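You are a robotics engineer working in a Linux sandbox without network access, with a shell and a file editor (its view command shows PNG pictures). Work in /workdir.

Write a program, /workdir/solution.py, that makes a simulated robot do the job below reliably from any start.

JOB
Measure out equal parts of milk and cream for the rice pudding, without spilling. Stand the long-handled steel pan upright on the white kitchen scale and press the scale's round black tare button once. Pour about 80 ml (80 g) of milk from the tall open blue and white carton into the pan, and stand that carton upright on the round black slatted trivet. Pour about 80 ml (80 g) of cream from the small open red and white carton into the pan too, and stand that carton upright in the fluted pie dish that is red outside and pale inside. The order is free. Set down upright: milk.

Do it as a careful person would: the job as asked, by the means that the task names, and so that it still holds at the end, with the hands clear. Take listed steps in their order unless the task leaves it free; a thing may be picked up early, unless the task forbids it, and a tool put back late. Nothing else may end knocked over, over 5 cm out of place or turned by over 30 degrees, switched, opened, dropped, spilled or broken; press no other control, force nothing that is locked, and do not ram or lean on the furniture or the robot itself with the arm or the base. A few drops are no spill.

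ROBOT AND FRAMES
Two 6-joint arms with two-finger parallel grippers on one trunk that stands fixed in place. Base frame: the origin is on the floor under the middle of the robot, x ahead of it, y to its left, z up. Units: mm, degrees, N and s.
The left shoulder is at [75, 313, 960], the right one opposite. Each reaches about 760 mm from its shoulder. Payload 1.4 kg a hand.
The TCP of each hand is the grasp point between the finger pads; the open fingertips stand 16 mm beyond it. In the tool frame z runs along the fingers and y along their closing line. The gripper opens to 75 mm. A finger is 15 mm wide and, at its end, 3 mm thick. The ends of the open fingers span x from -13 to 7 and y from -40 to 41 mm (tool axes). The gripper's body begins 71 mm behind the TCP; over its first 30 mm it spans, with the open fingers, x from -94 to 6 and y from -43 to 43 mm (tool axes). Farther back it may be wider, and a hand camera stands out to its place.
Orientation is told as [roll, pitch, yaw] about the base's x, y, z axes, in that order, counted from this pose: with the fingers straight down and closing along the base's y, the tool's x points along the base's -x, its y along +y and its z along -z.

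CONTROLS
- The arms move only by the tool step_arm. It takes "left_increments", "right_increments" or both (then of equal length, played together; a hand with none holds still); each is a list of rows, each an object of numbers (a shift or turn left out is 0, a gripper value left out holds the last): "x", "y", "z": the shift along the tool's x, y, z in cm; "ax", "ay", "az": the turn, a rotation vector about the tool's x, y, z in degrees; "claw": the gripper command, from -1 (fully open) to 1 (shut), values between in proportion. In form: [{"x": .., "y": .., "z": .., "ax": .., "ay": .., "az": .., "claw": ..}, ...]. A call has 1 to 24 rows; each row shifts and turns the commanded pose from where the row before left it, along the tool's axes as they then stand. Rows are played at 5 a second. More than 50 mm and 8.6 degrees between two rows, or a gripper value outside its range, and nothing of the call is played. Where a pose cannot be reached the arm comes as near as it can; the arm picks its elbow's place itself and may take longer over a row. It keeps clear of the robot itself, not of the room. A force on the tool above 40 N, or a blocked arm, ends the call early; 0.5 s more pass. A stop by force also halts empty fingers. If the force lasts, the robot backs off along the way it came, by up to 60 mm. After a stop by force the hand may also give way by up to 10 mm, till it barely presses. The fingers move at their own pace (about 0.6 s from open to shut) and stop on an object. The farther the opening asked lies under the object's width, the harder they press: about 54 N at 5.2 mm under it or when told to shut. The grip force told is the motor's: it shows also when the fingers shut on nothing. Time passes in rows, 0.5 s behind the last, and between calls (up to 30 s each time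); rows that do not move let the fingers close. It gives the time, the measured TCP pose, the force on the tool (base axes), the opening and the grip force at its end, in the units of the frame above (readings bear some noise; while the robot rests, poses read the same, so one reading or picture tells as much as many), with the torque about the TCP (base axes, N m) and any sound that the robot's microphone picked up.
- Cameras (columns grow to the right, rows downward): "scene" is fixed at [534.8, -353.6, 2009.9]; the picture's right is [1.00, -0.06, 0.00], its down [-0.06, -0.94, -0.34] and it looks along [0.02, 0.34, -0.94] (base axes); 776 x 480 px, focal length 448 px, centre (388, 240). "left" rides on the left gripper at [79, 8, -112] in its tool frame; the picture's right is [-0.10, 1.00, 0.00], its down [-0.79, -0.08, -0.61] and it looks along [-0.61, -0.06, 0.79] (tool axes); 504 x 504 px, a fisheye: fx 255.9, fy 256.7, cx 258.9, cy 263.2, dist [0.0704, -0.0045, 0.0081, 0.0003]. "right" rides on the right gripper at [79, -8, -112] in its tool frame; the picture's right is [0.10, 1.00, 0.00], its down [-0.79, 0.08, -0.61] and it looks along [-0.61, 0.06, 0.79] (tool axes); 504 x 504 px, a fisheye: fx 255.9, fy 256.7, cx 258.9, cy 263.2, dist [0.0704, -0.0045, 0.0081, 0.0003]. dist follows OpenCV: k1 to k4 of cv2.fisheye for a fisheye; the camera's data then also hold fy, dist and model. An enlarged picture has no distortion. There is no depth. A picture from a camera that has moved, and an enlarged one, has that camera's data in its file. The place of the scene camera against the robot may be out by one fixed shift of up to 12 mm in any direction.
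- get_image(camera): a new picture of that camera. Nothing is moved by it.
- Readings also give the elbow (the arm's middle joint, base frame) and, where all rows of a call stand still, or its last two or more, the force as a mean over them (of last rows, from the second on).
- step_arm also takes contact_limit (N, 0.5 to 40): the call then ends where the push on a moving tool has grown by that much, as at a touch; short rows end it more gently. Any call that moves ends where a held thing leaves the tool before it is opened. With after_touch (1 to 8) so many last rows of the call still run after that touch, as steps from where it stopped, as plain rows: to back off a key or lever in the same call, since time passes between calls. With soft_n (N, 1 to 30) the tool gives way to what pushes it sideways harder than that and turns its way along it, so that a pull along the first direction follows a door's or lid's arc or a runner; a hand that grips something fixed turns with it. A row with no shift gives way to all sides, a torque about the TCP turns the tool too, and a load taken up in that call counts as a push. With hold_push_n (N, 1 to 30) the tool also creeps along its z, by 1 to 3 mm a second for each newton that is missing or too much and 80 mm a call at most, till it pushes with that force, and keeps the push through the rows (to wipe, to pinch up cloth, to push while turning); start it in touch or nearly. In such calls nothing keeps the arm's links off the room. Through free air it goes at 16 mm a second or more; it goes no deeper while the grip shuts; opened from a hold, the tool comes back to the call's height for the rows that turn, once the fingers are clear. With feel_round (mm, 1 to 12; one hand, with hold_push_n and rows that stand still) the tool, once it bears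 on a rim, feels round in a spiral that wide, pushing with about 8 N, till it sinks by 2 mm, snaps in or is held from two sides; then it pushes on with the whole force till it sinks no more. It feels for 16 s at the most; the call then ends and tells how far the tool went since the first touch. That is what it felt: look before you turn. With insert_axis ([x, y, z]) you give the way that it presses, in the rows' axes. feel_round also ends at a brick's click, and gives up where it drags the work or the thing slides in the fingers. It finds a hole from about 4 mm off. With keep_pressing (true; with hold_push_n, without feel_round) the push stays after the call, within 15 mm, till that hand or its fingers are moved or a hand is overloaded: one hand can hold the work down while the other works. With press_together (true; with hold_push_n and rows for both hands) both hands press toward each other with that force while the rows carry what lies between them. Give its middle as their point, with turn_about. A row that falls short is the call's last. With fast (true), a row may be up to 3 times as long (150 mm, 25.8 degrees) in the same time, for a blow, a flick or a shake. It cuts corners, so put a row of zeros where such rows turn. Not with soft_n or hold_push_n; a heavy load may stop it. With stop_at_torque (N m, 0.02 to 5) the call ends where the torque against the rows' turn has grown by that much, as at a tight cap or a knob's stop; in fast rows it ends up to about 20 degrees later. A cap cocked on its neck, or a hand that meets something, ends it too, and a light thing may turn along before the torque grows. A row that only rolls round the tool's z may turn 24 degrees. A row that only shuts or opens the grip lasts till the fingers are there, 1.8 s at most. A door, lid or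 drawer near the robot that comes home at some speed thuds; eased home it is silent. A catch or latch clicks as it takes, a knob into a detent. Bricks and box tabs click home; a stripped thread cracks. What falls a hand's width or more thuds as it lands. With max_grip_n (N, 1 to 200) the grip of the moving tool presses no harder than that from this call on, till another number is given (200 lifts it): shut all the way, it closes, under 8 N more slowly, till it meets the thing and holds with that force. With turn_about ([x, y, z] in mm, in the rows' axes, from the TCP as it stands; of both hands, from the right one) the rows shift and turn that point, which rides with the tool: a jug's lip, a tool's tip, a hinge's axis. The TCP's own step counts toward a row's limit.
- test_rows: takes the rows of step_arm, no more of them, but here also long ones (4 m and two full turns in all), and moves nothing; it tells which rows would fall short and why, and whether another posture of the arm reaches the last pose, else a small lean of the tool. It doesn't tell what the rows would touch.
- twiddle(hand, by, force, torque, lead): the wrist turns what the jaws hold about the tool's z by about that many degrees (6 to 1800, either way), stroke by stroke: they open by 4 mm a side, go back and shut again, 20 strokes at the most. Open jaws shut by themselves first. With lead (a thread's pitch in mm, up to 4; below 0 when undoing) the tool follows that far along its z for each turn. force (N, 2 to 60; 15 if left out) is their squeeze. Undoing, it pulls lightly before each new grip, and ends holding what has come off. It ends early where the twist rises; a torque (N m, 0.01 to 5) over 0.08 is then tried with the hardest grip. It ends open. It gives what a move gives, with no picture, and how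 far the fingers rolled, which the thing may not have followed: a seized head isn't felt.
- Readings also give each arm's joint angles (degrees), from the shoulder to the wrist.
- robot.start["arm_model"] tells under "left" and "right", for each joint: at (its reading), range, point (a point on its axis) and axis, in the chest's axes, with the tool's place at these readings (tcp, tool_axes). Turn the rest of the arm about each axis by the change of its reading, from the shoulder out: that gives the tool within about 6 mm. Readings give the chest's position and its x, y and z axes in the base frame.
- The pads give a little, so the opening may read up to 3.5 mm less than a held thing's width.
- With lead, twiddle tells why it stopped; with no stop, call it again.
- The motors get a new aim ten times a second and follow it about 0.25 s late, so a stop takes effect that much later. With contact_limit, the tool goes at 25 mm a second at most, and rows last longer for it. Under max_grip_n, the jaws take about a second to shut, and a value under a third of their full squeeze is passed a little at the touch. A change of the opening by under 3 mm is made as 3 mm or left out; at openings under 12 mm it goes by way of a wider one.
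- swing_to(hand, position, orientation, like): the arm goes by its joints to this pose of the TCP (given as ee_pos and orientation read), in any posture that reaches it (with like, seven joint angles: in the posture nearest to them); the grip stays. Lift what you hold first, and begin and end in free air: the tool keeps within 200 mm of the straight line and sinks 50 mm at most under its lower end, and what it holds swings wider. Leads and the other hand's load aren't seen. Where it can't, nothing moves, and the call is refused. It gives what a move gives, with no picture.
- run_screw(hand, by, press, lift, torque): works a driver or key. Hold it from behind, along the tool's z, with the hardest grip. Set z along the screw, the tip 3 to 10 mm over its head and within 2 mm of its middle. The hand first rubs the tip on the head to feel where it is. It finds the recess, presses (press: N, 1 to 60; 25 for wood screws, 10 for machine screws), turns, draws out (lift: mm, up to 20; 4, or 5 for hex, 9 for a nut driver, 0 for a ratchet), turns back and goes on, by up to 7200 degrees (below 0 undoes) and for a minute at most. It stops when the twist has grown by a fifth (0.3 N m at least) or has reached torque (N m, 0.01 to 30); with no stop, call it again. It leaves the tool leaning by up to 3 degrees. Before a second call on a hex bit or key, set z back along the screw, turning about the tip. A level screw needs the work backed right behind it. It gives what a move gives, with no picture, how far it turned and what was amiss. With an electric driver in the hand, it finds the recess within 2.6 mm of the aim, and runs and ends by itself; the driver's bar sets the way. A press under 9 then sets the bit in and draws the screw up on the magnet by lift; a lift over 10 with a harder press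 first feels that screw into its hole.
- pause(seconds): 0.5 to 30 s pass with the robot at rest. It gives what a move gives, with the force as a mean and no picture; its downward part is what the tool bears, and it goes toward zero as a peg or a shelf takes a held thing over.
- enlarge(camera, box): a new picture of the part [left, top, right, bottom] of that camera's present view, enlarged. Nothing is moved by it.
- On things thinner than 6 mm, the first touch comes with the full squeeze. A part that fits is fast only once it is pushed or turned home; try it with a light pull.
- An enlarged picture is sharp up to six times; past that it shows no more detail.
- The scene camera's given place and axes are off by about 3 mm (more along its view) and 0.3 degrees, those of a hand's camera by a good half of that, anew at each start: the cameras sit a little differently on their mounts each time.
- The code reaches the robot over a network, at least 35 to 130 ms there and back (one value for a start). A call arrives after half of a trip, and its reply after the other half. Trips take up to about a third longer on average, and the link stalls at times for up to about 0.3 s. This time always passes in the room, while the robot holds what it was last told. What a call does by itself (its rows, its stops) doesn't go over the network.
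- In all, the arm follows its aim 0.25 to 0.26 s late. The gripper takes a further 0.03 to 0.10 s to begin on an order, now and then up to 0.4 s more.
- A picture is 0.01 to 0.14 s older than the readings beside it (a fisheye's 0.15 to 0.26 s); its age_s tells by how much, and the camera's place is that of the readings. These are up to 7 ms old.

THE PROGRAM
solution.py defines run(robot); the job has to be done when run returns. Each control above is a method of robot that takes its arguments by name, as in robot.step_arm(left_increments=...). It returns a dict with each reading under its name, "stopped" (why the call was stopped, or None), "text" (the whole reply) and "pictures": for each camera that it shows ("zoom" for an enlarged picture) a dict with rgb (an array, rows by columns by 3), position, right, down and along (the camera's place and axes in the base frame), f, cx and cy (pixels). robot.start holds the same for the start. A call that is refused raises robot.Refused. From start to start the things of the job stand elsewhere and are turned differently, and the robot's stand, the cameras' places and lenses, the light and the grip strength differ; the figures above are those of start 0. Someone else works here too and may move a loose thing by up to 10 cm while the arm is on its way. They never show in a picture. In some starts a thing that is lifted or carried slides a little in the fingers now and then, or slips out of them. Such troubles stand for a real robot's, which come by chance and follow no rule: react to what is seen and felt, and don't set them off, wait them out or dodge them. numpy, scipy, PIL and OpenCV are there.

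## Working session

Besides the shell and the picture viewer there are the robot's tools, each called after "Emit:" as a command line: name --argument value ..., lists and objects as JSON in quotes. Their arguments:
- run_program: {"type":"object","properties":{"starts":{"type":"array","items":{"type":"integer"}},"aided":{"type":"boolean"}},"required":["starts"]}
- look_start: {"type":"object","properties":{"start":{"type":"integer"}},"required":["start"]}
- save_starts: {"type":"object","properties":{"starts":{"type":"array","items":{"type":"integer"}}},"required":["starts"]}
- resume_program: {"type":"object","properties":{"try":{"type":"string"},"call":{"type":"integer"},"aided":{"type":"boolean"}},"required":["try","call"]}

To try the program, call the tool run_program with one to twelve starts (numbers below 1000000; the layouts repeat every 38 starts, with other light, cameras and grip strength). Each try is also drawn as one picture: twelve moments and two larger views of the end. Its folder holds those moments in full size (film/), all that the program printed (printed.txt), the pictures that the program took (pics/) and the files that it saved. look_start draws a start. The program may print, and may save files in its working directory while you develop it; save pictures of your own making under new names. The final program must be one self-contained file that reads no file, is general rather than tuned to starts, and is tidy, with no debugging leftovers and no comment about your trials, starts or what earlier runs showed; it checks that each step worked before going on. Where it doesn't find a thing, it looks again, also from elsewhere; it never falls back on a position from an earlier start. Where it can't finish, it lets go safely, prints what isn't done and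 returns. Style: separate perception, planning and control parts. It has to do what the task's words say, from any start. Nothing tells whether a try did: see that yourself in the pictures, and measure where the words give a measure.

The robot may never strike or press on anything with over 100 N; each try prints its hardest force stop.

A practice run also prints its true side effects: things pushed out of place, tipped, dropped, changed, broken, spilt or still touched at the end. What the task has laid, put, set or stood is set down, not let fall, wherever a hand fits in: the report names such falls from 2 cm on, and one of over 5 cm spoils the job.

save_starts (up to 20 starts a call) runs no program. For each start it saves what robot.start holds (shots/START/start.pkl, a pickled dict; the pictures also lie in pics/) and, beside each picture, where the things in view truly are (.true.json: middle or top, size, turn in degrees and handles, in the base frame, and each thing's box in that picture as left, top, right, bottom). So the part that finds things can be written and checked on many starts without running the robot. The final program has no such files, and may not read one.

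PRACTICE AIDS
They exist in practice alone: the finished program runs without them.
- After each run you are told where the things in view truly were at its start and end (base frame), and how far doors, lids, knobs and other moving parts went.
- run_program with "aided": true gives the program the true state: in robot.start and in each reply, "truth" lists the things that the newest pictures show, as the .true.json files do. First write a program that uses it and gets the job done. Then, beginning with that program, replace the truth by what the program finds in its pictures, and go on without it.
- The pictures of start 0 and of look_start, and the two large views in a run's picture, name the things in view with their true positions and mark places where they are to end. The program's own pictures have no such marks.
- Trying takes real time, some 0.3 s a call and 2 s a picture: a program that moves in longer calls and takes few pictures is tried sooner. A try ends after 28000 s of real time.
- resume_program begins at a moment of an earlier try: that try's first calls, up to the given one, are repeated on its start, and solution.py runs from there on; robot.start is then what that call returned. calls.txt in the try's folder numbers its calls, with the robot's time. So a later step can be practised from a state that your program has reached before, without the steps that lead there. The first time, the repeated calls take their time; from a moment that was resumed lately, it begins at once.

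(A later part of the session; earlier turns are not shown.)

```bash
cd /workdir; cat src/d_display.py src/e_planning.py
```

```text
# The figures 0 to 9 and the "g" of the scale's display, in cells of FONT_CELL mm.
FONT = (
    "                                                                                                               ",
    "   ++++.      .+.     .+##+.    .++++.       .++.  +######+    .+++.  .########.  .+##+.    .++++.             ",
    "  ######.   .###+    .######+  .######+     .###.  #######+   .+####. .########. .######+  .######.            ",
    " +##..##+  +####+    ##+  +##  ###..###     ####.  ##+       .##. +##  ..   +##  ##+  +##. ###..##+            ",
    " ##+  .##  ++ +#+    ++.  .##. ++.  .##.   +#+##.  ##+       ##.            ##.  ##+  .##..##.  .##.  .###+.## ",
    " ##.  .##.    +#+         +##       +##   .## ##.  ##++++.   ##. ..        +#+   ##+  +## .##.  .##. .###+#### ",
    ".##.  .##.    +#+        .##+    .++##.   ##. ##.  #######+ .##+####.     .##.   .###+##. .##+  .##. +##   ### ",
    ".##.   ##.    +#+       +##+     .###+   +#+  ##.  ###..###..###++###     ##+     +#####.  ###++###+ ##+   +## ",
    ".##.   ##.    +##      +##+       .+### .##   ##.  ..   .##+.##+  .##.   .##.    ##+  +##. .####+##. ##+   .## ",
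    " ##.  .##.    +##     +##+          .##++##+++###+       ##+.##.   ##.   +##    .##.   ##+   ... ##. ##+   .## ",
    " ##+  .##     +##    +##.     .+#.   ##++#########.++.  .##+ ##+   ##.   ##+    .##.   ##+  .   .##  ###   +## ",
    " +##..##+   ..+##.. .###+++++..###..+##.      ##. .###..###. +##..+##   .##.     ##+  +##. ###..##+  +##+.+### ",
    "  ######.  +#######+.########. +######+       ##.  +######.   +#####.   .##.     .######+  .######    +####+## ",
    "   ++++.   ++++++++. ++++++++.  .++++.        .+.   .++++.     .+++.    .++       .++++.    .++++      ... .## ",
    "                                                                                                     .++   +## ",
    "                                                                                                     .##+.+##. ",
    "                                                                                                      .#####.  ",
    "                                                                                                        ..     ",
)
FONT_CELL, FONT_ZOOM = 1.22, 3
GLYPHS = np.split(cv2.resize(np.float32([[" .+#".index(cell) for cell in row] for row in FONT]), None,
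                             fx=FONT_ZOOM, fy=FONT_ZOOM), 10 * FONT_ZOOM * np.arange(1, 11), axis=1)


def display_ink(world, view, size):
    """The display seen square on at the font's scale, as the share of light that the ink takes."""
    down, right = (np.mgrid[:28 * FONT_ZOOM, :60 * FONT_ZOOM] / FONT_ZOOM - [[[14]], [[30]]]) * FONT_CELL * size
    points = DISPLAY - np.dstack([down, right, 0 * down])
    pixels = view.pixels(carry(world.seen("scale", view), points))
    grey = sample(cv2.GaussianBlur(view.rgb.mean(2, np.float32), (0, 0), 1.0), pixels)
    return 1.0 - grey / (cv2.morphologyEx(grey, cv2.MORPH_CLOSE, np.ones((4 * FONT_ZOOM + 1,) * 2)) + 1.0)


def read_display(world, view):
    """The grams that the display shows, or None if it is not legible."""
    readings = []
    for count, size in ((1, 1.0), (2, 1.0), (3, 0.915)):
        ink = display_ink(world, view, size)
        fits = [cv2.matchTemplate(ink, glyph, cv2.TM_CCOEFF_NORMED)[FONT_ZOOM:9 * FONT_ZOOM] for glyph in GLYPHS]
        columns = (22.5 - 5 * count) * FONT_ZOOM + np.arange(-3.5 * FONT_ZOOM, 3.6 * FONT_ZOOM)
        slots = [np.array([fit[:, (columns + 10 * k * FONT_ZOOM).astype(int)] for fit in fits[:10]])
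                 for k in range(count)]
        unit = fits[10][:, (columns + (10 * count + 5) * FONT_ZOOM).astype(int)]
        total = unit + sum(slot.max(0) for slot in slots)
        row, column = np.unravel_index(total.argmax(), total.shape)
        figures = [slot[:, row, column] for slot in slots]
        value = int("".join(str(figure.argmax()) for figure in figures))
        clarity = min(unit[row, column], *(figure.max() for figure in figures))
        if clarity > 0.66 and len(str(value)) == count:
            left = int(columns[column])
            dash = ink[row + 9 * FONT_ZOOM:row + 10 * FONT_ZOOM, left - 4 * FONT_ZOOM:left - FONT_ZOOM]
            negative = count < 3 and dash.min(1).max() > 0.5 * np.percentile(ink, 97)
            readings.append((total.max() - 0.66 * count, -value if negative else value))
    return max(readings)[1] if readings else None


# ---------------------------------------------------------------------------
# Planning
# ---------------------------------------------------------------------------

JOINT_MIN = np.array([-110.0, -75.0, 22.0, -82.0, 8.0, -116.0])
JOINT_MAX = np.array([110.0, 110.0, 165.0, 84.0, 172.0, 116.0])
OWN_GROUND = np.array([(-100.0, -580.0), (450.0, -580.0), (450.0, 580.0), (-100.0, 580.0)])
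COLUMNS = np.array([(-20.0, 0.0, 90.0), (60.0, 300.0, 70.0), (60.0, -300.0, 70.0)])
TIGHT, ROOMY, LIFT, STANDOFF = 5.0, 30.0, 45.0, 40.0
TILTS = np.array([0.0, 18.0, 35.0, 50.0, 65.0, 80.0, 92.0, 102.0, 109.0, 116.0, 123.0, 130.0])
CARTON_GRIPS = {"milk": ((115, 14), (115, 6), (130, 14), (130, 6), (115, 24), (130, 34)),
                "cream": ((78, 22), (86, 16), (70, 28), (94, 12), (100, 7), (86, 30), (62, 34))}
HOVER = {"counter": LIFT, "scale": 30.0, "trivet": 30.0, "dish": 62.0}


def footprints(world):
    """Points of the counter that the job's things show to be free of other things."""
    points = [carry(world.pose(name), MODELS[name].skin) for name in world.resting()]
    if "scale" in world.anchor:
        points.append(carry(world.pose("scale"), PLATFORM + [(250.0, -40.0, 0.0), (250.0, 40.0, 0.0)]))
    return np.vstack(points)[:, :2]


class Room:
    """All that one arm has to keep clear of.

    counter holds points whose hull lies on the counter and is free of unknown
    things; the arm stays between that and the robot. joints and gaps are the
    present readings of both arms.
    """

    def __init__(self, world, side, counter, joints, gaps, partner=None):
        frames = world.frames(other(side), joints[other(side)])
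        self.world, self.side, self.neighbour = world, side, arm_balls(frames, gaps[other(side)])
        self.partner = partner or Room(world, other(side), counter, joints, gaps, self)
        self.things = {name: frames[-1] @ world.pose(name) if name in world.holder else world.pose(name)
                       for name in world.anchor if world.holder.get(name) != side}
        self.counter, self.fence = ConvexHull(counter), ConvexHull(np.vstack([OWN_GROUND, counter])).equations

    def overhang(self, points):
        """How far points lie outside the known part of the counter."""
        return (points @ self.counter.equations[:, :2].T + self.counter.equations[:, 2]).max(-1)

    def balls(self, joints, gap, load=None):
        """The balls of the arm, after those of its load; a load is (name, pose in the tool's frame)."""
        frames = self.world.frames(self.side, joints)
        balls = arm_balls(frames, gap)
        if load:
            skin = np.pad(carry(load[1], MODELS[load[0]].skin), ((0, 0), (0, 1)))
            balls = np.concatenate([place_balls(frames[-1], skin), balls], -2)
        return balls

    def _clearance(self, joints, gap, load, touched):
        balls = self.balls(joints, gap, load)
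        points, working = balls[..., :3], len(MODELS[load[0]].skin) if load else FINGER_BALLS
        fence = -(points[..., :2] @ self.fence[:, :2].T + self.fence[:, 2]).max(-1)
        nearest = np.minimum(fence + 15.0, ball_distance(points, self.neighbour[COARSE_BALLS]) - 15.0)
        for x, y, radius in COLUMNS:
            nearest[:, :-6] = np.minimum(nearest[:, :-6], length(points[:, :-6, :2] - (x, y)) - radius)
        for name in ("counter", *self.things):
            if load and name == load[0]:
                continue
            gaps = points[..., 2] - COUNTER if name == "counter" else MODELS[name].distance(self.things[name], points)
            if name in touched:
                gaps[:, :working] = np.inf
            nearest = np.minimum(nearest, gaps)
        return (nearest - balls[..., 3]).min(-1)

    def measure(self, tools, gap, load=None, touched=(), whole=0):
        """Clearance in mm and the joints' slack in degrees at tool poses.

        The load, or else the fingers, may touch the things named in touched.
        With whole, paths whose first so many poses are not all in reach are skipped.
        """
        joints = self.world.joints(self.side, tools)
        slack = np.nan_to_num(np.minimum(joints - JOINT_MIN, JOINT_MAX - joints).min(-1), nan=-1.0)
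        usable = slack > 0
        if whole:
            usable &= usable[..., :whole].all(-1, keepdims=True)
        clearance, chosen = np.full(slack.shape, -999.0), joints[usable]
        if len(chosen):
            parts = np.array_split(chosen, len(chosen) // 400 + 1)
            clearance[usable] = np.concatenate([self._clearance(part, gap, load, touched) for part in parts])
        return clearance, slack

    def cost(self, tools, gap, load=None, touched=(), whole=0):
        """How cramped and strained tool poses are; infinite where they are impossible."""
        clearance, slack = self.measure(tools, gap, load, touched, whole)
        cost = ((ROOMY - clearance).clip(0) / 8.0) ** 2 + ((15.0 - slack).clip(0) / 7.0) ** 2
        return np.where(clearance > TIGHT, cost, np.inf)

    def display_lookouts(self):
        return Lookouts(self, carry(self.things["scale"], DISPLAY[None])[0], (28.0, 38.0, 48.0, 60.0))

    def facing(self, point):
        """The heading from this arm's shoulder to a point."""
        return heading(point[:2] - COLUMNS[1 + SIDES.index(self.side), :2])


class Lookouts:
    """Tool poses from which an arm's camera has a clear sight of a point.

    rises are the angles of the sight over the counter.
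    """

    def __init__(self, room, target, rises):
        azimuth, rise, distance, twist, dip = table(
            np.arange(-120.0, 121.0, 12.0), rises, (270.0, 330.0, 400.0, 470.0), (0.0, -25.0, 25.0), (10.0, -8.0))
        eyes = target - distance[:, None] * hand_pose(yaw=azimuth, dip=rise)[:, :3, 2]
        tools = hand_pose(*eyes.T, azimuth + twist, (rise + dip).clip(max=75.0)) @ shift(*-LENS)
        costs = room.cost(tools, OPENING) + (distance / np.sin(np.radians(rise)) / 400.0) ** 2
        chosen = np.arange(0, len(costs), 6) + costs.reshape(-1, 6).argmin(1)
        chosen = chosen[costs[chosen] < 9.0]
        self.tools, self.costs = tools[chosen], costs[chosen]
        self.rays = between(target, eyes[chosen], np.linspace(0.1, 1.0, 14))
        self.balls = room.balls(room.world.joints(room.side, self.tools), OPENING)[:, COARSE_BALLS]
        self.sight = np.full(len(chosen), np.inf)
        for name, pose in room.things.items():
            if len(chosen) and MODELS[name].distance(pose, target[None])[0] > 10.0:
                self.sight = np.minimum(self.sight, MODELS[name].distance(pose, self.rays).min(0) + 15.0)

    def rank(self, screens, neighbours):
        """The cost of the best lookout, and the good ones in order, given balls that hide and balls to keep off."""
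        if not len(self.tools):
            return np.inf, []
        screens, neighbours = (balls.reshape(-1, 4)[::2] for balls in (screens, neighbours))
        sight = np.minimum(self.sight, ball_distance(self.rays, screens).min(0))
        costs = self.costs + np.where(sight > 20.0, ((50.0 - sight).clip(0) / 10.0) ** 2, np.inf)
        balls = self.balls[np.isfinite(costs)]
        gaps = (ball_distance(balls[..., :3], neighbours) - balls[..., 3]).min(1)
        costs[np.isfinite(costs)] += np.where(gaps > 45.0, ((70.0 - gaps).clip(0) / 12.0) ** 2, np.inf)
        chosen = []
        for k in costs.argsort()[:np.isfinite(costs).sum()]:
            if len(chosen) < 4 and all(length(self.rays[3, k] - self.rays[3, j]) > 25.0 for j in chosen):
                chosen.append(k)
        return costs.min(), list(self.tools[chosen])


SWEEP = np.array([1.0, 1.0, 1.0, 3.0, 3.0, 2.0])


def span(start, end):
    """The length of a move between hand states, with turns counted by their sweep."""
    return length((end - start) * SWEEP)


def shortest_chain(states, tolls, passable):
    """The numbers of the states on the cheapest way from the first to the second, or None.

    A link is only tested once it lies on the cheapest way.
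    """
    count = len(states)
    spans, near = cKDTree(states * SWEEP).query(states * SWEEP, min(count, 18))
    firsts = np.repeat(np.arange(count), near.shape[1])
    links = csr_matrix((spans.ravel() * (tolls[firsts] + tolls[near.ravel()]), (firsts, near.ravel())), (count, count))
    links, tested = links.maximum(links.T), {}
    for _ in range(300):
        costs, before = dijkstra(links, indices=0, return_predecessors=True)
        if costs[1] > 1e6:
            break
        chain = [1]
        while chain[0]:
            chain.insert(0, before[chain[0]])
        for a, b in set(zip(chain, chain[1:])) - set(tested):
            tested[a, b] = passable(states[a], states[b])
            if not tested[a, b]:
                links[a, b] = links[b, a] = 1e7
        if all(tested[link] for link in zip(chain, chain[1:])):
            return chain
    return None


def tighten(states, price, passable, nudges):
    """Make a way cheaper by dropping and nudging its inner states."""
    states = list(states)
    for turn_number, nudge in enumerate(nudges):
        if len(states) > 2:
            k = 1 + turn_number % (len(states) - 2)
            before, state, after = states[k - 1:k + 2]
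            now = price(before, state) + price(state, after)
            if price(before, after) < now + 40.0 and passable(before, after):
                del states[k]
            elif (price(before, state + nudge) + price(state + nudge, after) < now
                  and passable(before, state + nudge) and passable(state + nudge, after)):
                states[k] = state + nudge
    return np.array(states)


def route(room, start, goal, gap, load=None):
    """Hand states from one tool pose to another, joined by straight moves through free room.

    A load is kept low and over the counter where that is possible.
    """
    ends = np.array([hand_state(start), hand_state(goal)])
    spare = room.measure(np.array([start, goal]), gap, load)[0].clip(-100.0) - 3.0
    wide = np.array([190.0, 190.0, 30.0, 40.0, 0.0 if load else 20.0, 0.0])
    random = np.random.default_rng(0)

    def free(states):
        allowed = (spare + 0.2 * length(states[:, None, :3] - ends[:, :3])).min(1).clip(max=margin)
        return room.measure(hand_pose(*states.T), gap, load)[0] >= allowed

    def passable(a, b):
        return free(between(a, b, np.linspace(0.0, 1.0, int(span(a, b) / 14.0) + 3)[1:])).all()

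    def tolls(states):
        if not load:
            return np.ones(len(states))
        overhang = room.overhang((hand_pose(*states.T) @ load[1])[:, :2, 3])
        return 1.0 + (states[:, 2] - ends[:, 2].max()).clip(0) / 40.0 + (overhang.clip(0) / 20.0) ** 2

    def price(a, b):
        return span(a, b) * tolls(between(a, b, np.linspace(0.0, 1.0, 9))).mean()

    for margin, count in ((ROOMY - 4.0, 2500), (20.0, 7000), (13.0, 12000)):
        if passable(*ends):
            return ends
        states = random.uniform(ends.min(0) - wide, ends.max(0) + wide, (count, 6))
        states[:, 2] += (150.0 if load else 220.0) * random.random(count) ** 2
        nearby = np.repeat(ends, 100, 0) + random.normal(0.0, 0.2, (200, 6)) * wide + (0, 0, 25, 0, 0, 0)
        states = np.vstack([nearby, states])
        states = np.vstack([ends, states[free(states)]])
        chain = shortest_chain(states, tolls(states), passable)
        if chain:
            return tighten(states[chain], price, passable, random.normal(0.0, 0.12, (400 if load else 60, 6)) * wide)
    raise Setback(f"the {room.side} arm finds no free way")


def grips(name, faces=4):
    """Tool poses in a thing's frame that hold it, and how unwelcome each is.

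    The pan is pinched at its rim, away from its handle and its lip. A carton
    is taken by two faces.
    """
    if name == "pan":
        place, hand, dip = table(np.r_[45:226:10, 315], (-1.0, 1.0), (22.0, 27.0, 35.0))
        poses = (turn("z", place + 90.0 * hand) @ shift(0.0, -63.0 * hand, 61.0)
                 @ turn("x", 10.0 * hand) @ hand_pose(dip=dip))
        return poses, abs(dip - 27.0) / 3.0
    face, k = table(90.0 * np.arange(faces), np.arange(len(CARTON_GRIPS[name])))
    height, dip = np.array(CARTON_GRIPS[name], float)[k].T
    return turn("z", face) @ hand_pose(-4.0, 0.0, height, dip=dip), 0.25 * k


def opening(name):
    return 34.0 if name == "pan" else OPENING


def ways_out(name, held):
    """Shifts in a gripping tool's frame that just take its open fingers clear of the thing."""
    grip = inverse(held)
    if name == "pan":
        return [42.0 * held[:3, 2]]
    back = -UP * (MODELS[name].width / 2 + 28.0) / length(grip[:2, 2])
    return [back] if name == "milk" else [back, held[:3, 2] * (MODELS[name].lip[2] + 24.0 - grip[2, 3])]


def drawn_back(tool, way, beyond):
    """A gripping tool drawn back along a way out, and farther by so many mm."""
    return tool @ shift(*np.multiply.outer(way, 1.0 + np.asarray(beyond) / length(way)))


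def plan_way_out(room, name, pose, held, beyond):
    """The cost of the best way out from a grip on a thing that stands at a pose, and that way."""
    things, ways = room.things, ways_out(name, held)
    room.things = {**things, name: pose}
    tools = [drawn_back(pose @ inverse(held), way, (-length(way), 0.0, beyond)) for way in ways]
    costs = room.cost(np.array(tools), opening(name), None, (name,), 3).max(1) + 0.5 * np.arange(len(ways))
    room.things = things
    return costs.min(), ways[costs.argmin()]


def handling_cost(room, name, poses, held, stand=None):
    """The cost of leaving a thing at each pose on a stand or, with no stand, of taking it from there."""
    touched = ("counter", stand) if stand else ("counter", *room.things)
    tools = shift(z=np.array([0.0, HOVER.get(stand, LIFT)])) @ (poses @ inverse(held))[:, None]
    cost = room.cost(tools, MODELS[name].width, (name, held), touched, 2).max(1)
    for k in np.flatnonzero(np.isfinite(cost)):
        cost[k] = max(cost[k], plan_way_out(room, name, poses[k], held, 20.0 if stand else STANDOFF)[0])
    return cost


def plan_stand(room, name, held, stand):
    """The cost of standing a held thing on its stand, and its pose there in the stand's frame."""
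    base = room.things[stand]
    facing = room.facing(base[:3, 3]) - heading(base[:3, 0])
    if stand == "scale":
        yaw, offset = table(np.arange(-70.0, 71.0, 7.0), (0.0, 12.0, 24.0))
        poses = shift(*PLATFORM) @ turn("z", facing) @ shift(-offset) @ turn("z", yaw - facing)
        unwelcome = (yaw / 22.0) ** 2 + (offset / 10.0) ** 2
    else:
        offsets, height = ((0.0, 20.0, 35.0, 50.0), DISH_FLOOR) if stand == "dish" else ((0.0, 12.0, 24.0), TRIVET_TOP)
        azimuth, offset = table(facing + np.arange(-75.0, 76.0, 12.5), offsets)
        poses = turn("z", azimuth) @ shift(-offset, 0.0, height) @ turn("z", -heading(inverse(held)[:3, 2]))
        unwelcome = 3.0 * (offset / offsets[-1]) ** 2
    costs = unwelcome + handling_cost(room, name, base @ poses, held, stand)
    return costs.min(), poses[costs.argmin()]


def pouring(name, pan, way, tilts):
    """Poses of a carton tilted over the pan; way is (heading of the pour, the carton's spin, lip's height)."""
    model, (direction, spin, height) = MODELS[name], way
    attitude, angle = turn("z", direction) @ turn("y", tilts), np.radians(tilts)
    lowest = model.lip[2] * np.cos(angle) + (0.55 * model.width - model.lip[0]) * np.sin(angle)
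    z = np.maximum(PAN_HEIGHT + height + np.interp(tilts, (50.0, 70.0, 90.0), (42.0, 14.0, 0.0)), lowest + LIFT - 10.0)
    before = np.interp(tilts, (0.0, 50.0, 90.0), (135.0, 32.0, 18.0))
    lip = shift(*pan[:3, 3]) @ turn("z", direction) @ shift(-before, 0.0, z) @ turn("z", -direction)
    return lip @ attitude @ shift(*-model.lip) @ turn("z", spin)


def plan_pour(room, name, held):
    """The best way to pour from a held carton as cost, way, greatest tilt and the poses for the watching hand."""
    model, pan, load = MODELS[name], room.things["pan"], (name, held)
    direction, twist, height = table(np.arange(0.0, 360.0, 12.0), (-90, -75, -60, -40, 40, 60, 75, 90),
                                     (40.0, 52.0, 66.0, 82.0))
    ways = np.c_[direction, twist - heading(inverse(held)[:3, 2]), height]
    cartons = pouring(name, pan, ways.T[:, :, None], TILTS)
    tools = cartons @ inverse(held)
    costs = room.cost(tools, model.width, load, (), np.sum(TILTS < 105.0))
    likely = np.isfinite(costs[:, 0])
    lips = (cartons[likely] @ turn("z", -ways[likely, 1:2]) @ shift(*model.lip))[..., None, :3, 3]
    stream = carry(inverse(tools[likely]), lips - np.outer(np.arange(0.0, 120.0, 8.0), UP))
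    dry = ball_distance(stream, hand_balls(model.width)).min(-1) + np.interp(TILTS, (50.0, 80.0), (20.0, 0.0))
    costs[likely] += np.where(dry > 5.0, ((20.0 - dry).clip(0) / 6.0) ** 2, np.inf)
    left_inside = model.width / 2000.0 * (model.width / 2 - 11.0) ** 2 / np.tan(np.radians((TILTS - 90.0).clip(0.1)))
    costs = np.maximum.accumulate(costs, axis=1) + np.where(TILTS > 100.0, (left_inside / 16.0) ** 2, np.inf)
    costs += ((height[:, None] - 40.0) / 16.0) ** 2
    best = np.inf, None, None, None
    for k in costs.min(1).argsort():
        if costs[k].min() + 1.0 >= best[0]:
            break
        last = costs[k].argmin()
        sweep = room.balls(room.world.joints(room.side, tools[k, :last + 1]), model.width, load)
        watching, lookouts = room.partner.display_lookouts.rank(sweep[3:], sweep)
        best = min(best, (costs[k, last] + watching, ways[k], TILTS[last], lookouts), key=lambda entry: entry[0])
    return best


def onward_cost(room, name, held, stand, pour):
    """The cost of what is to be done with a held thing."""
    cost = plan_stand(room, name, held, stand)[0] if stand in room.things else 0.0
    if pour and np.isfinite(cost):
        cost += plan_pour(room, name, held)[0]
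    return cost


def plan_grip(first, name, stand, pour):
    """The cost, arm and grip that best serve to take a thing, pour from it if need be and stand it."""
    (poses, unwelcome), best = grips(name), (np.inf, None, None)
    for room in (first, first.partner):
        costs = unwelcome + [handling_cost(room, name, room.things[name][None], inverse(grip))[0] for grip in poses]
        for k in costs.argsort():
            if costs[k] < best[0]:
                cost = costs[k] + onward_cost(room, name, inverse(poses[k]), stand, pour)
                best = min(best, (cost, room.side, poses[k]), key=lambda entry: entry[0])
    return best


def plan_spot(room, name, held, stand=None, pour=False):
    """The cost of leaving a held thing on a free spot from where it can be taken better, and its pose there."""
    x, y = table(*map(np.arange, room.counter.min_bound, room.counter.max_bound, (35.0, 35.0)))
    free = room.overhang(np.c_[x, y]) < -25.0
    for rival in set(room.things) - {name}:
        free &= MODELS[rival].distance(room.things[rival], np.c_[x, y, np.full(len(x), COUNTER + 9.0)]) > 55.0
    spot, yaw = table(np.flatnonzero(free), np.arange(0.0, 360.0, 15.0))
    poses = shift(x[spot], y[spot], COUNTER) @ turn("z", yaw)
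    costs = handling_cost(room, name, poses, held, "counter")
    costs += length(poses[:, :2, 3] - room.partner.things[name][:2, 3]) / 100.0
    poses, costs = poses[np.isfinite(costs)], costs[np.isfinite(costs)]
    if stand and len(poses):
        options = [(unwelcome + onward_cost(taker, name, inverse(grip), stand, pour), taker, grip)
                   for taker in (room, room.partner) for grip, unwelcome in zip(*grips(name, faces=1))]
        onward, taker, grip = min(options, key=lambda entry: entry[0])
        ways = turn("z", np.arange(0.0, 360.0, MODELS[name].symmetry)) @ grip
        costs += onward + np.min([handling_cost(taker, name, poses, inverse(way)) for way in ways], 0)
    return (costs.min(), poses[costs.argmin()]) if len(poses) else (np.inf, None)


def plan_press(room):
    """The cost of pressing the tare button, and the tool's pose for it in the scale's frame."""
    scale = room.things["scale"]
    yaw, dip = table(np.arange(-90.0, 91.0, 10.0), (40.0, 48.0, 55.0, 62.0))
    poses = hand_pose(*BUTTON, yaw, dip) @ shift(*-FINGERTIP)
    tools = shift(z=np.array([0.0, 30.0, 70.0])) @ (scale @ poses)[:, None]
    costs = room.cost(tools, 0.0, None, ("counter", "scale")).max(1) + ((dip - 55.0) / 10.0) ** 2
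    costs += (wrap(yaw + heading(scale[:3, 0]) - room.facing(scale[:3, 3])) / 30.0) ** 2
    return costs.min(), poses[costs.argmin()]
```

```bash
cd /workdir; cat src/f_control.py
```

```text
# ---------------------------------------------------------------------------
# Control
# ---------------------------------------------------------------------------

STIFFNESS = np.array([80.0, 80.0, 80.0, 10.0, 10.0, 10.0])
FRICTION = np.array([0.2, 0.7, 0.55, 0.35, 0.25, 0.3])
FINGERS_DOWN = turn("y", 180.0)
ROW_TIME, ROWS_PER_CALL = 0.2, 24
FREE_SPEED, CARRY_SPEED, NEAR_SPEED = 190.0, 130.0, 55.0


def eased(count):
    return (1.0 - np.cos(np.pi * np.arange(1, count + 1) / count)) / 2


class Arm:
    """Turns joint aims into rows, making up for the joints' friction and give.

    force is the weight that the tool is to bear, acting at point in its frame.
    """

    def __init__(self, side, reply):
        self.side, self.claw, self.force, self.point = side, -1.0, 0.0, np.zeros(3)
        self.read(reply)
        self.restart(self.joints)

    def read(self, reply):
        roll, pitch, yaw = reply[self.side + "_orientation"]
        attitude = turn("z", yaw) @ turn("y", pitch) @ turn("x", roll) @ FINGERS_DOWN
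        self.reading = shift(*reply[self.side + "_ee_pos"]) @ attitude
        self.joints = np.delete(reply[self.side + "_joint angles"], 2)
        self.gap = reply[self.side + "_finger_gap"]

    def restart(self, aim):
        """Go on from joint angles that the motors have been given."""
        self.command, self.aim, self.bias, self.sense = arm_frames(self.side, aim)[-1], aim, np.zeros(6), np.zeros(6)

    def give(self, joints):
        """The degrees by which the joints give under each newton of weight."""
        nudged = arm_frames(self.side, joints + 0.01 * np.eye(7, 6))[-1]
        heights = carry(nudged, self.point[None])[:, 0, 2] / 1000.0
        return np.degrees((heights[6] - heights[:6]) / np.radians(0.01) / STIFFNESS)

    def rows(self, aim):
        """The rows that lead to the next aim."""
        self.sense = np.where(abs(aim - self.aim) > 0.03, np.sign(aim - self.aim), self.sense)
        self.aim, rows = aim, []
        goal = arm_frames(self.side, aim + self.bias + self.sense * FRICTION - self.force * self.give(aim))[-1]
        step = to_vector(inverse(self.command) @ goal)
        for left in range(int(max(length(step[:3]) / 47.0, length(step[3:]) / 8.3)) + 1, 0, -1):
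            step = to_vector(inverse(self.command) @ goal) / left
            self.command = self.command @ to_pose(step)
            values = (*step[:3] / 10.0, *step[3:], self.claw)
            rows.append(dict(zip(("x", "y", "z", "ax", "ay", "az", "claw"), map(float, values))))
        return rows

    def correct(self, weighing):
        """Take up what the joints are off their aim; tells whether there was anything to take up."""
        error = self.aim - self.joints
        off = abs(error) > 0.16
        self.sense = np.where(off, np.sign(error), self.sense)
        if weighing:
            give = self.give(self.aim)
            extra = -0.8 * (give / FRICTION) @ (error / FRICTION) / np.sum((give / FRICTION) ** 2)
            self.force, error = self.force + extra, error + extra * give
        self.bias = np.clip(self.bias + 0.85 * off * error, -4.0, 4.0)
        return off.any()


class Body:
    """Moves the arms to true poses, takes the pictures and notices when a load is lost."""

    def __init__(self, robot, world):
        self.robot, self.world, self.time = robot, world, robot.start["time"]
        self.arms = {side: Arm(side, robot.start) for side in SIDES}
        self.mounts = {side: inverse(arm.reading) @ camera_pose(robot.start["pictures"][side])
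                       for side, arm in self.arms.items()}
        self.lenses = {side: self._view(side, robot.start["pictures"][side]) for side in SIDES}

    def joints(self):
        return {side: arm.joints for side, arm in self.arms.items()}

    def gaps(self):
        return {side: arm.gap for side, arm in self.arms.items()}

    def tool(self, side):
        """The true pose that a tool is aimed at."""
        return self.world.tool(side, self.arms[side].aim)

    def load(self, side):
        return next(((name, self.world.pose(name)) for name, holder in self.world.holder.items() if holder == side), None)

    def holds(self, side, name):
        return abs(self.arms[side].gap - MODELS[name].width) < 4.5

    def _read(self, reply):
        self.time = reply["time"]
        for arm in self.arms.values():
            arm.read(reply)

    def _send(self, rows):
        count = max(map(len, rows.values()))
        for first in range(0, count, ROWS_PER_CALL):
            reply = self.robot.step_arm(**{side + "_increments": (part + [{}] * count)[first:count][:ROWS_PER_CALL]
                                           for side, part in rows.items()})
            self._read(reply)
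            if reply["stopped"]:
                for side in rows:
                    self.arms[side].restart(self.arms[side].joints)
            self._check_loads()
            if reply["stopped"]:
                raise Setback(f"a move was stopped: {reply['stopped']}")

    def _check_loads(self):
        for name, side in list(self.world.holder.items()):
            if not self.holds(side, name):
                pose = self.world.tool(side, self.arms[side].joints) @ self.world.pose(name)
                self.world.put(name, shift(*pose[:2, 3], COUNTER) @ turn("z", heading(pose[:3, 0])))
                self.arms[side].force = 0.0
                raise Lost(name)

    def play(self, side, aims):
        self._send({side: [row for aim in aims for row in self.arms[side].rows(aim)]})

    def home(self, side, joints):
        """Move an arm to joint angles by an absolute command, from which the rows then count exactly."""
        tool = arm_frames(side, joints)[-1]
        attitude = Rotation.from_matrix((tool @ FINGERS_DOWN)[:3, :3]).as_euler("xyz", degrees=True)
        self._read(self.robot.swing_to(hand=side, position=tool[:3, 3].tolist(), orientation=attitude.tolist(),
                                       like=np.insert(joints, 2, 0.0).tolist()))
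        self.arms[side].restart(joints)

    def swing(self, goals):
        """Move both arms by their joints."""
        count = int(max(abs(goals[side] - self.arms[side].aim).max() for side in SIDES) / 3.4) + 3
        self._send({side: [row for aim in between(arm.aim, goals[side], eased(count)) for row in arm.rows(aim)]
                    for side, arm in self.arms.items()})

    def follow(self, side, tools):
        """Take a tool through true poses, one for each row."""
        aims = self.world.joints(side, tools)
        if not ((aims > JOINT_MIN - 4.0) & (aims < JOINT_MAX + 3.0)).all():
            raise Setback(f"a pose is out of the {side} arm's reach")
        self.play(side, aims)

    def go(self, side, tool, speed=NEAR_SPEED):
        """Move a tool straight to a true pose, gently from rest to rest."""
        start, goal = hand_state(self.tool(side)), hand_state(tool)
        joint_way = np.nan_to_num(abs(self.world.joints(side, tool) - self.arms[side].aim)).max()
        count = int(np.pi / 2 * max(span(start, goal) / speed / ROW_TIME, joint_way / 7.0)) + 2
        pieces = -(-count // ROWS_PER_CALL)
        for piece in range(pieces):
            self.follow(side, hand_pose(*between(start, goal, (piece + eased(count // pieces)) / pieces).T))

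    def trim(self, side, rounds=2, weighing=False):
        """Bring the joints onto their aim."""
        arm = self.arms[side]
        for _ in range(rounds):
            if arm.correct(weighing):
                self.play(side, [arm.aim] * 2)

    def bear(self, side, force, rows=4):
        """Change the weight that a tool bears bit by bit; below zero it presses down."""
        arm, steps = self.arms[side], []
        for arm.force in np.linspace(arm.force, force, rows + 1)[1:]:
            steps += arm.rows(arm.aim)
        self._send({side: steps})

    def set_gap(self, side, gap):
        arm = self.arms[side]
        claw = 1.0 - 2.0 * gap / OPENING
        if claw != arm.claw:
            arm.claw = claw
            self.play(side, [arm.aim] * 5)

    def wait(self, seconds):
        self._read(self.robot.pause(seconds=seconds))
        self._check_loads()

    def _view(self, side, picture):
        return View(side, picture, self.mounts[side], self.joints(), self.gaps())

    def views(self):
        """A picture from each hand, taken once the arms are still."""
        for _ in range(5):
            before = self.joints()
            self.wait(0.5)
            if all(abs(joints - before[side]).max() < 0.25 for side, joints in self.joints().items()):
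                break
        return [self._view(side, self.robot.get_image(camera=side)["pictures"][side]) for side in SIDES]

    def close_up(self, side, point, radius):
        """An enlarged picture of a ball around a point, or None if it lies outside the camera's view."""
        lens = self.lenses[side]
        lens.joints = self.joints()
        inside = carry(inverse(self.world.camera(lens)), point[None])
        if inside[0, 2] < 0.6 * length(inside[0]):
            return None
        half = np.clip(1.2 * radius * lens.focus[0] / length(inside[0]), 42.0, 110.0)
        box = (lens.pixels(inside)[0] + [[-half], [half]]).clip(0, len(lens.rgb)).ravel()
        return self._view(side, self.robot.enlarge(camera=side, box=[int(edge) for edge in box])["pictures"]["zoom"])


class Doser:
    """Tells from the weight poured so far how to tilt a carton next."""

    UNSETTLED = 7.0  # grams that the display only shows once the liquid has come to rest

    def __init__(self, model, portion, grams, time):
        self.model, self.goal, self.grams, self.time = model, portion - self.UNSETTLED, grams, time
        self.first, self.rate, self.flowing = grams, 0.0, False

    def note(self, grams, time):
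        self.rate += 0.7 * (max(grams - self.grams, 0.0) / (time - self.time) - self.rate)
        self.grams, self.time = grams, time
        self.flowing |= abs(grams - self.first) >= 2.0

    def enough(self):
        return self.flowing and self.grams + 0.9 * self.rate >= self.goal

    def surface(self, tilt):
        """The length of the liquid's surface when it is level with the lip."""
        depth = self.model.width if tilt < 90.0 else self.model.width / 2 - self.model.lip[0]
        return min(self.model.height, depth / max(abs(np.cos(np.radians(tilt))), 1e-3))

    def degrees(self, tilt, head):
        """The change of tilt that raises the liquid at the lip by so many mm."""
        return np.degrees(2.0 * head / self.surface(tilt))

    def step(self, tilt):
        if not self.flowing:
            return min(self.degrees(tilt, 2.5 if self.goal - self.grams > 35.0 else 0.8), 3.5)
        wanted = np.clip((self.goal - self.grams) / 3.5, 2.0, 6.0)
        sinking = 1000.0 * wanted / (self.model.width * self.surface(tilt))
        return np.clip(self.degrees(tilt, 0.8 * sinking + 0.2 * (wanted - self.rate)), -3.0, 2.0)
```

```bash
cd /workdir; cat src/g_job.py
```

```text
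# ---------------------------------------------------------------------------
# The job
# ---------------------------------------------------------------------------

PORTION, SHORTFALL, DRY_TILT = 80.0, 4.0, 48.0
CARTONS = ("milk", "cream")
STANDS = {"pan": "scale", "milk": "trivet", "cream": "dish"}
SUPPORTS = {"scale": (PLATFORM, 36.0), "trivet": (TRIVET_TOP * UP, 42.0), "dish": (DISH_FLOOR * UP, 66.0)}
LOADS = {"pan": (3.8, (18.0, 0.0, 38.0)), "milk": (2.0, (0.0, 0.0, 80.0)), "cream": (1.8, (0.0, 0.0, 50.0))}
SURVEY = np.array([(0, -18, 76, 80, 0, 0), (28, -18, 76, 80, -10, -25), (30, 5, 50, 79, -25, 15), (0, 10, 36, 78, 0, 0),
                   (-30, 0, 58, 79, 25, -15), (-28, -30, 82, 78, 10, 25), (0, -27, 100, 48, 0, 0)], float)
MAX_SETBACKS, MAX_STEPS, AWKWARD = 14, 45, 35.0


def survey_joints(side, number):
    sign = -1.0 if side == "left" else 1.0
    return SURVEY[number] * (sign, 1, 1, 1, -sign, sign) + (10, 0, 0, 0, 90, 0)


class Job:
    """Does whichever step is due, and gets over setbacks by looking and planning anew."""

    def __init__(self, robot):
        self.world = World()
        self.body = Body(robot, self.world)
        self.counter = np.empty((0, 2))
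        self.views, self.seen, self.checked, self.blind_spots = [], set(), set(), []
        self.tared, self.finished, self.zero, self.poured = False, False, {}, {}

    # Knowing where things are

    def room(self, side, parked=False):
        joints = {side: survey_joints(side, 0) for side in SIDES} if parked else self.body.joints()
        return Room(self.world, side, self.counter, joints, self.body.gaps())

    def stands(self, name):
        """Whether a thing rests on its stand."""
        if name in self.world.holder or not {name, STANDS[name]} <= set(self.world.anchor):
            return False
        middle, radius = SUPPORTS[STANDS[name]]
        offset = (inverse(self.world.pose(STANDS[name])) @ self.world.pose(name))[:3, 3] - middle
        return length(offset[:2]) < radius and abs(offset[2]) < 6.0

    def note_ground(self):
        self.counter = np.vstack([self.counter, footprints(self.world)])
        self.counter = self.counter[ConvexHull(self.counter).vertices]

    def survey(self):
        """Look over the counter from several sides, to learn the arms' errors and find the things."""
        body, views = self.body, []
        body.swing({side: arm_joints(side, shift(z=max(0.0, 1025.0 - arm.reading[2, 3])) @ arm.reading)
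                    for side, arm in body.arms.items()})
        for side in SIDES:
            body.home(side, survey_joints(side, 0))
        for number in (*range(1, len(SURVEY)), 0):
            body.swing({side: survey_joints(side, number) for side in SIDES})
            views += body.views()
        calibrate(self.world, views)
        if not [name for name in MODELS if detect(self.world, name, views)]:
            raise Trouble("none of the things is found")
        self.note_ground()

    def look(self):
        """Follow the things in new pictures, and break off the step if one has been moved."""
        world, earlier, self.views = self.world, self.views, self.body.views()
        before = {name: world.pose(name) for name in world.resting()}
        world.drift()
        self.seen = {name for old, new in zip(earlier, self.views) for name in CARTONS
                     if world.holder.get(name) == new.side and follow_print(world, name, old, new)}
        self.seen |= {name for name in MODELS if name in set(world.anchor) - self.seen and track(world, name, self.views)}
        for name, pose in before.items():
            change = to_vector(inverse(pose) @ world.pose(name))
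            if length(change[:3]) > 14.0 or (MODELS[name].symmetry and abs(change[5]) > 9.0):
                self.note_ground()
                raise Setback(f"the {name} has been moved")

    def need(self, name):
        if name not in self.seen | self.checked:
            raise Lost(name)

    def find(self, name):
        """Look for a thing from several places with the free hands."""
        world, views = self.world, []
        known = name in world.anchor
        places = [world.pose(name)[:3, 3]] if known else []
        for place in places + [np.array([560.0, y, COUNTER]) for y in (280.0, -280.0, 0.0)]:
            room = min((self.room(side) for side in SIDES if not self.body.load(side)),
                       key=lambda room: abs(room.facing(place)))
            lookouts = Lookouts(room, place + 30.0 * UP, (40.0, 50.0, 60.0))
            for tool in lookouts.rank(room.neighbour, room.neighbour)[1][:3]:
                self.body.set_gap(room.side, OPENING)
                self.travel(room.side, tool)
                views = views[-6:] + self.views
                if name in self.seen or detect(world, name, views):
                    self.checked.add(name)
                    self.note_ground()
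                    return
        raise Trouble(f"the {name} is not found standing upright")

    def weigh(self, sides=SIDES):
        """What the scale shows to the first hand that can read it, or None."""
        for side in sides:
            view = self.body.close_up(side, carry(self.world.pose("scale"), DISPLAY[None])[0], 42.0)
            grams = view and read_display(self.world, view)
            if grams is not None:
                return grams
        return None

    def watch(self, side, lookouts):
        """Take a hand to a lookout from which it reads the scale, and give the reading."""
        fresh = [tool for tool in lookouts if all(length(tool[:3, 3] - spot) > 40.0 for spot in self.blind_spots)]
        self.body.set_gap(side, OPENING)
        for tool in fresh or lookouts:
            self.travel(side, tool)
            grams = self.weigh([side])
            if grams is not None:
                return grams
            self.blind_spots.append(tool[:3, 3])
        raise Setback("the scale's display cannot be read")

    # Moving

    def travel(self, side, goal):
        """Take a hand through free room to a pose, looking at each stop."""
        body, load = self.body, self.body.load(side)
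        states = route(self.room(side), body.tool(side), goal, body.arms[side].gap, load)
        for start, end in zip(states, states[1:]):
            pieces = int(span(start, end) / 300.0) + 1
            for state in between(start, end, np.arange(1, pieces + 1) / pieces):
                body.go(side, hand_pose(*state), CARRY_SPEED if load else FREE_SPEED)
                self.look()

    def park(self, side):
        if abs(self.body.arms[side].aim - survey_joints(side, 0)).max() > 3.0:
            self.travel(side, self.world.tool(side, survey_joints(side, 0)))
        self.body.set_gap(side, OPENING)

    # Steps

    def take(self, name):
        """Grip a thing and lift it."""
        world, body, stand, pour = self.world, self.body, STANDS[name], self.to_pour(name)
        room = self.room("left" if world.pose(name)[1, 3] > 0 else "right", parked=True)
        cost, side, grip = plan_grip(room, name, stand, pour)
        if not cost < AWKWARD:
            cost, side, grip = plan_grip(room, name, None, False)
        if side is None:
            raise Trouble(f"the {name} is out of reach")
        self.park(other(side))
        way = plan_way_out(self.room(side), name, world.pose(name), inverse(grip), STANDOFF)[1]
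        body.set_gap(side, opening(name))
        self.travel(side, drawn_back(world.pose(name) @ grip, way, STANDOFF))
        self.need(name)
        for _ in range(2):
            body.go(side, drawn_back(world.pose(name) @ grip, way, 0.0))
            body.trim(side)
            self.look()
        self.need(name)
        body.go(side, drawn_back(world.pose(name) @ grip, way, 0.0))
        body.go(side, world.pose(name) @ grip)
        body.set_gap(side, 0.0)
        if not body.holds(side, name):
            body.set_gap(side, opening(name))
            body.go(side, drawn_back(body.tool(side), way, STANDOFF))
            raise Lost(name)
        arm = body.arms[side]
        off = to_vector(inverse(world.tool(side, arm.joints)) @ world.pose(name) @ grip)
        held = to_pose(off * (1, 0, 1, 0, 1, 0)) @ inverse(grip)
        world.put(name, held, side)
        self.views = body.views()
        arm.point = carry(held, np.array([LOADS[name][1]]))[0]
        body.bear(side, LOADS[name][0] - 0.0098 * self.poured.get(name, 0.0))
        body.go(side, shift(z=LIFT) @ body.tool(side))
        body.trim(side, 3, weighing=True)
        self.look()

    def leave(self, name, stand, place):
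        """Set a held thing down and let go; place gives its pose by the latest pictures."""
        world, body, side = self.world, self.body, self.world.holder[name]
        arm = body.arms[side]

        def tool(height):
            return shift(z=height) @ place() @ inverse(world.pose(name))

        self.travel(side, tool(HOVER[stand]))
        if stand in MODELS:
            self.need(stand)
        body.go(side, tool(20.0))
        body.trim(side, weighing=True)
        self.look()
        body.go(side, tool(16.0))
        body.go(side, tool(-4.0), 0.5 * NEAR_SPEED)
        body.bear(side, -0.3, 5)
        held = world.pose(name)
        pose = world.tool(side, arm.joints) @ held
        if abs(pose[2, 3] - place()[2, 3]) > 12.0:
            body.bear(side, LOADS[name][0])
            body.go(side, tool(HOVER[stand]))
            raise Setback(f"the {name} does not come to rest on the {stand}")
        arm.force = 0.0
        body.play(side, [arm.joints] * 2)
        world.put(name, shift(*pose[:2, 3], place()[2, 3]) @ turn("z", heading(pose[:3, 0])))
        body.set_gap(side, opening(name))
        way = plan_way_out(self.room(side), name, pose, held, 20.0)[1]
        body.go(side, drawn_back(body.tool(side), way, 20.0))
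        self.look()
        self.need(name)

    def tare(self):
        """Press the tare button, and see that the display goes to zero."""
        world, body = self.world, self.body
        plans = {side: plan_press(self.room(side, parked=True)) for side in SIDES}
        side = min(SIDES, key=lambda side: plans[side][0] + (side == "left"))
        cost, press = plans[side]
        if np.isinf(cost):
            raise Trouble("the tare button is out of reach")
        self.park(other(side))
        body.set_gap(side, 0.0)
        self.travel(side, shift(z=70.0) @ world.pose("scale") @ press)
        if self.weigh([side, other(side)]) != 0:
            self.need("scale")
            for height in (30.0, 14.0):
                body.go(side, shift(z=height) @ world.pose("scale") @ press)
                body.trim(side)
                self.look()
            body.arms[side].point = FINGERTIP
            body.go(side, shift(z=8.0) @ world.pose("scale") @ press)
            body.go(side, shift(z=-2.0) @ world.pose("scale") @ press, 0.5 * NEAR_SPEED)
            body.bear(side, -2.5, 3)
            body.bear(side, 0.0, 2)
            body.go(side, shift(z=70.0) @ world.pose("scale") @ press)
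            body.wait(3.0)
            self.look()
        for _ in range(3):
            grams = self.weigh([side, other(side)])
            if grams is None:
                room = self.room(side)
                grams = self.watch(side, room.display_lookouts.rank(room.neighbour, room.neighbour)[1])
            if abs(grams) <= 1:
                self.tared = True
                return
            body.wait(2.0)
        raise Setback("the scale has not gone to zero")

    def pour(self, name, way, limit, lookouts):
        """Pour a portion from a held carton while the other hand watches the display."""
        world, body, side = self.world, self.body, self.world.holder[name]
        grams = self.watch(other(side), lookouts)
        zero, tilt = self.zero.setdefault(name, grams), 0.0

        def tool(tilts):
            return pouring(name, world.pose("pan"), way, tilts) @ inverse(world.pose(name))

        def tip(goal, speed=None):
            nonlocal tilt
            parts = eased(min(int(np.pi / 2 * abs(goal - tilt) / speed / ROW_TIME) + 2, ROWS_PER_CALL)) if speed else [1.0]
            tilts, tilt = between(tilt, goal, parts), goal
            body.follow(side, tool(tilts))

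        def read(last):
            for _ in range(2):
                grams = self.weigh([other(side)])
                if grams is not None and -14.0 <= grams - zero - last <= 45.0:
                    body.arms[side].force -= 0.0098 * (grams - zero - last)
                    return grams - zero
            self.blind_spots.append(body.tool(other(side))[:3, 3])
            raise Setback("the scale's display cannot be read")

        self.travel(side, tool(np.array(0.0)))
        self.need("pan")
        try:
            tip(DRY_TILT, 22.0)
            body.trim(side, weighing=True)
            self.look()
            tip(DRY_TILT, 22.0)
            grams = read(grams - zero)
            while grams < PORTION - SHORTFALL and tilt < limit:
                doser, waited = Doser(MODELS[name], PORTION, grams, body.time), 0
                while not doser.enough() and waited < 8:
                    tip(min(tilt + doser.step(tilt), limit))
                    doser.note(read(doser.grams), body.time)
                    waited += tilt >= limit and doser.rate < 0.5
                if waited < 8:
                    tip(tilt - min(doser.degrees(tilt, 6.0), 7.0), 6.0)
                body.wait(1.0)
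                grams = read(doser.grams)
            self.poured[name] = grams
        finally:
            if name in world.holder:
                tip(min(tilt, max(tilt - 25.0, DRY_TILT)), 10.0)
                tip(min(tilt, DRY_TILT), 20.0)
                tip(0.0, 22.0)
        body.trim(side, weighing=True)
        self.look()

    def to_pour(self, name):
        return name in CARTONS and name not in self.poured

    def use(self, name):
        """Do what is due with a held thing, or else set it aside to take it better."""
        world, stand, held = self.world, STANDS[name], self.world.pose(name)
        room = self.room(world.holder[name])
        if self.to_pour(name) and self.stands("pan"):
            cost, *plan = plan_pour(room, name, held)
            if cost < AWKWARD:
                return self.pour(name, *plan)
        else:
            if stand not in world.anchor:
                raise Lost(stand)
            cost, pose = plan_stand(self.room(room.side, parked=True), name, held, stand)
            if cost < AWKWARD:
                if plan_stand(room, name, held, stand)[0] > cost + 1.0 or stand == "scale":
                    self.park(other(room.side))
                return self.leave(name, stand, lambda: world.pose(stand) @ pose)
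        self.park(other(room.side))
        cost, spot = plan_spot(self.room(room.side, parked=True), name, held, stand, self.to_pour(name))
        if np.isinf(cost):
            raise Trouble(f"there is no way to go on with the {name}")
        return self.leave(name, "counter", lambda: spot)

    def step(self):
        """Do the step that is due."""
        for name in self.world.holder:
            return self.use(name)
        for name, stand in STANDS.items():
            for thing in {name, stand} - set(self.world.anchor):
                raise Lost(thing)
            if self.to_pour(name) or not self.stands(name):
                return self.take(name)
            if not self.tared:
                return self.tare()
        for side in SIDES:
            self.park(side)
        self.look()
        self.finished = all(map(self.stands, STANDS))

    def work(self):
        self.survey()
        setbacks, lost = 0, None
        for _ in range(MAX_STEPS):
            try:
                if lost:
                    self.find(lost)
                else:
                    self.step()
                    self.checked.clear()
                lost = None
            except Setback as setback:
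                lost, setbacks = setback.args[0] if isinstance(setback, Lost) else lost, setbacks + 1
                if setbacks > MAX_SETBACKS:
                    raise
            if self.finished:
                return
        raise Trouble("it takes too many steps")

    def let_go(self):
        """Stand whatever is held where it is safe, and draw the hands back."""
        for name, side in list(self.world.holder.items()):
            for _ in range(3):
                with contextlib.suppress(Trouble):
                    if name in self.world.holder:
                        spot = plan_spot(self.room(side), name, self.world.pose(name))[1]
                        if spot is not None:
                            self.leave(name, "counter", lambda: spot)
        for side in SIDES:
            with contextlib.suppress(Trouble):
                if len(self.counter) and not self.body.load(side):
                    self.park(side)

    def undone(self):
        """What is not done, in words."""
        missing = [f"the {name} is not on the {STANDS[name]}" for name in STANDS if not self.stands(name)]
        missing += [] if self.tared else ["the scale is not tared"]
        return missing + [f"{self.poured.get(name, 0):.0f} g of {name} are measured out, not {PORTION:.0f} g"
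                          for name in CARTONS if abs(self.poured.get(name, 0) - PORTION) > 10.0]


def run(robot):
    job = Job(robot)
    try:
        job.work()
    except (Trouble, robot.Refused) as trouble:
        print(f"Stopped: {'cannot see the ' if isinstance(trouble, Lost) else ''}{trouble}.")
        job.let_go()
    missing = job.undone()
    print("Not done: " + "; ".join(missing) + "." if missing else
          "Done: {milk:.0f} g of milk and {cream:.0f} g of cream are in the pan.".format(**job.poured))
```

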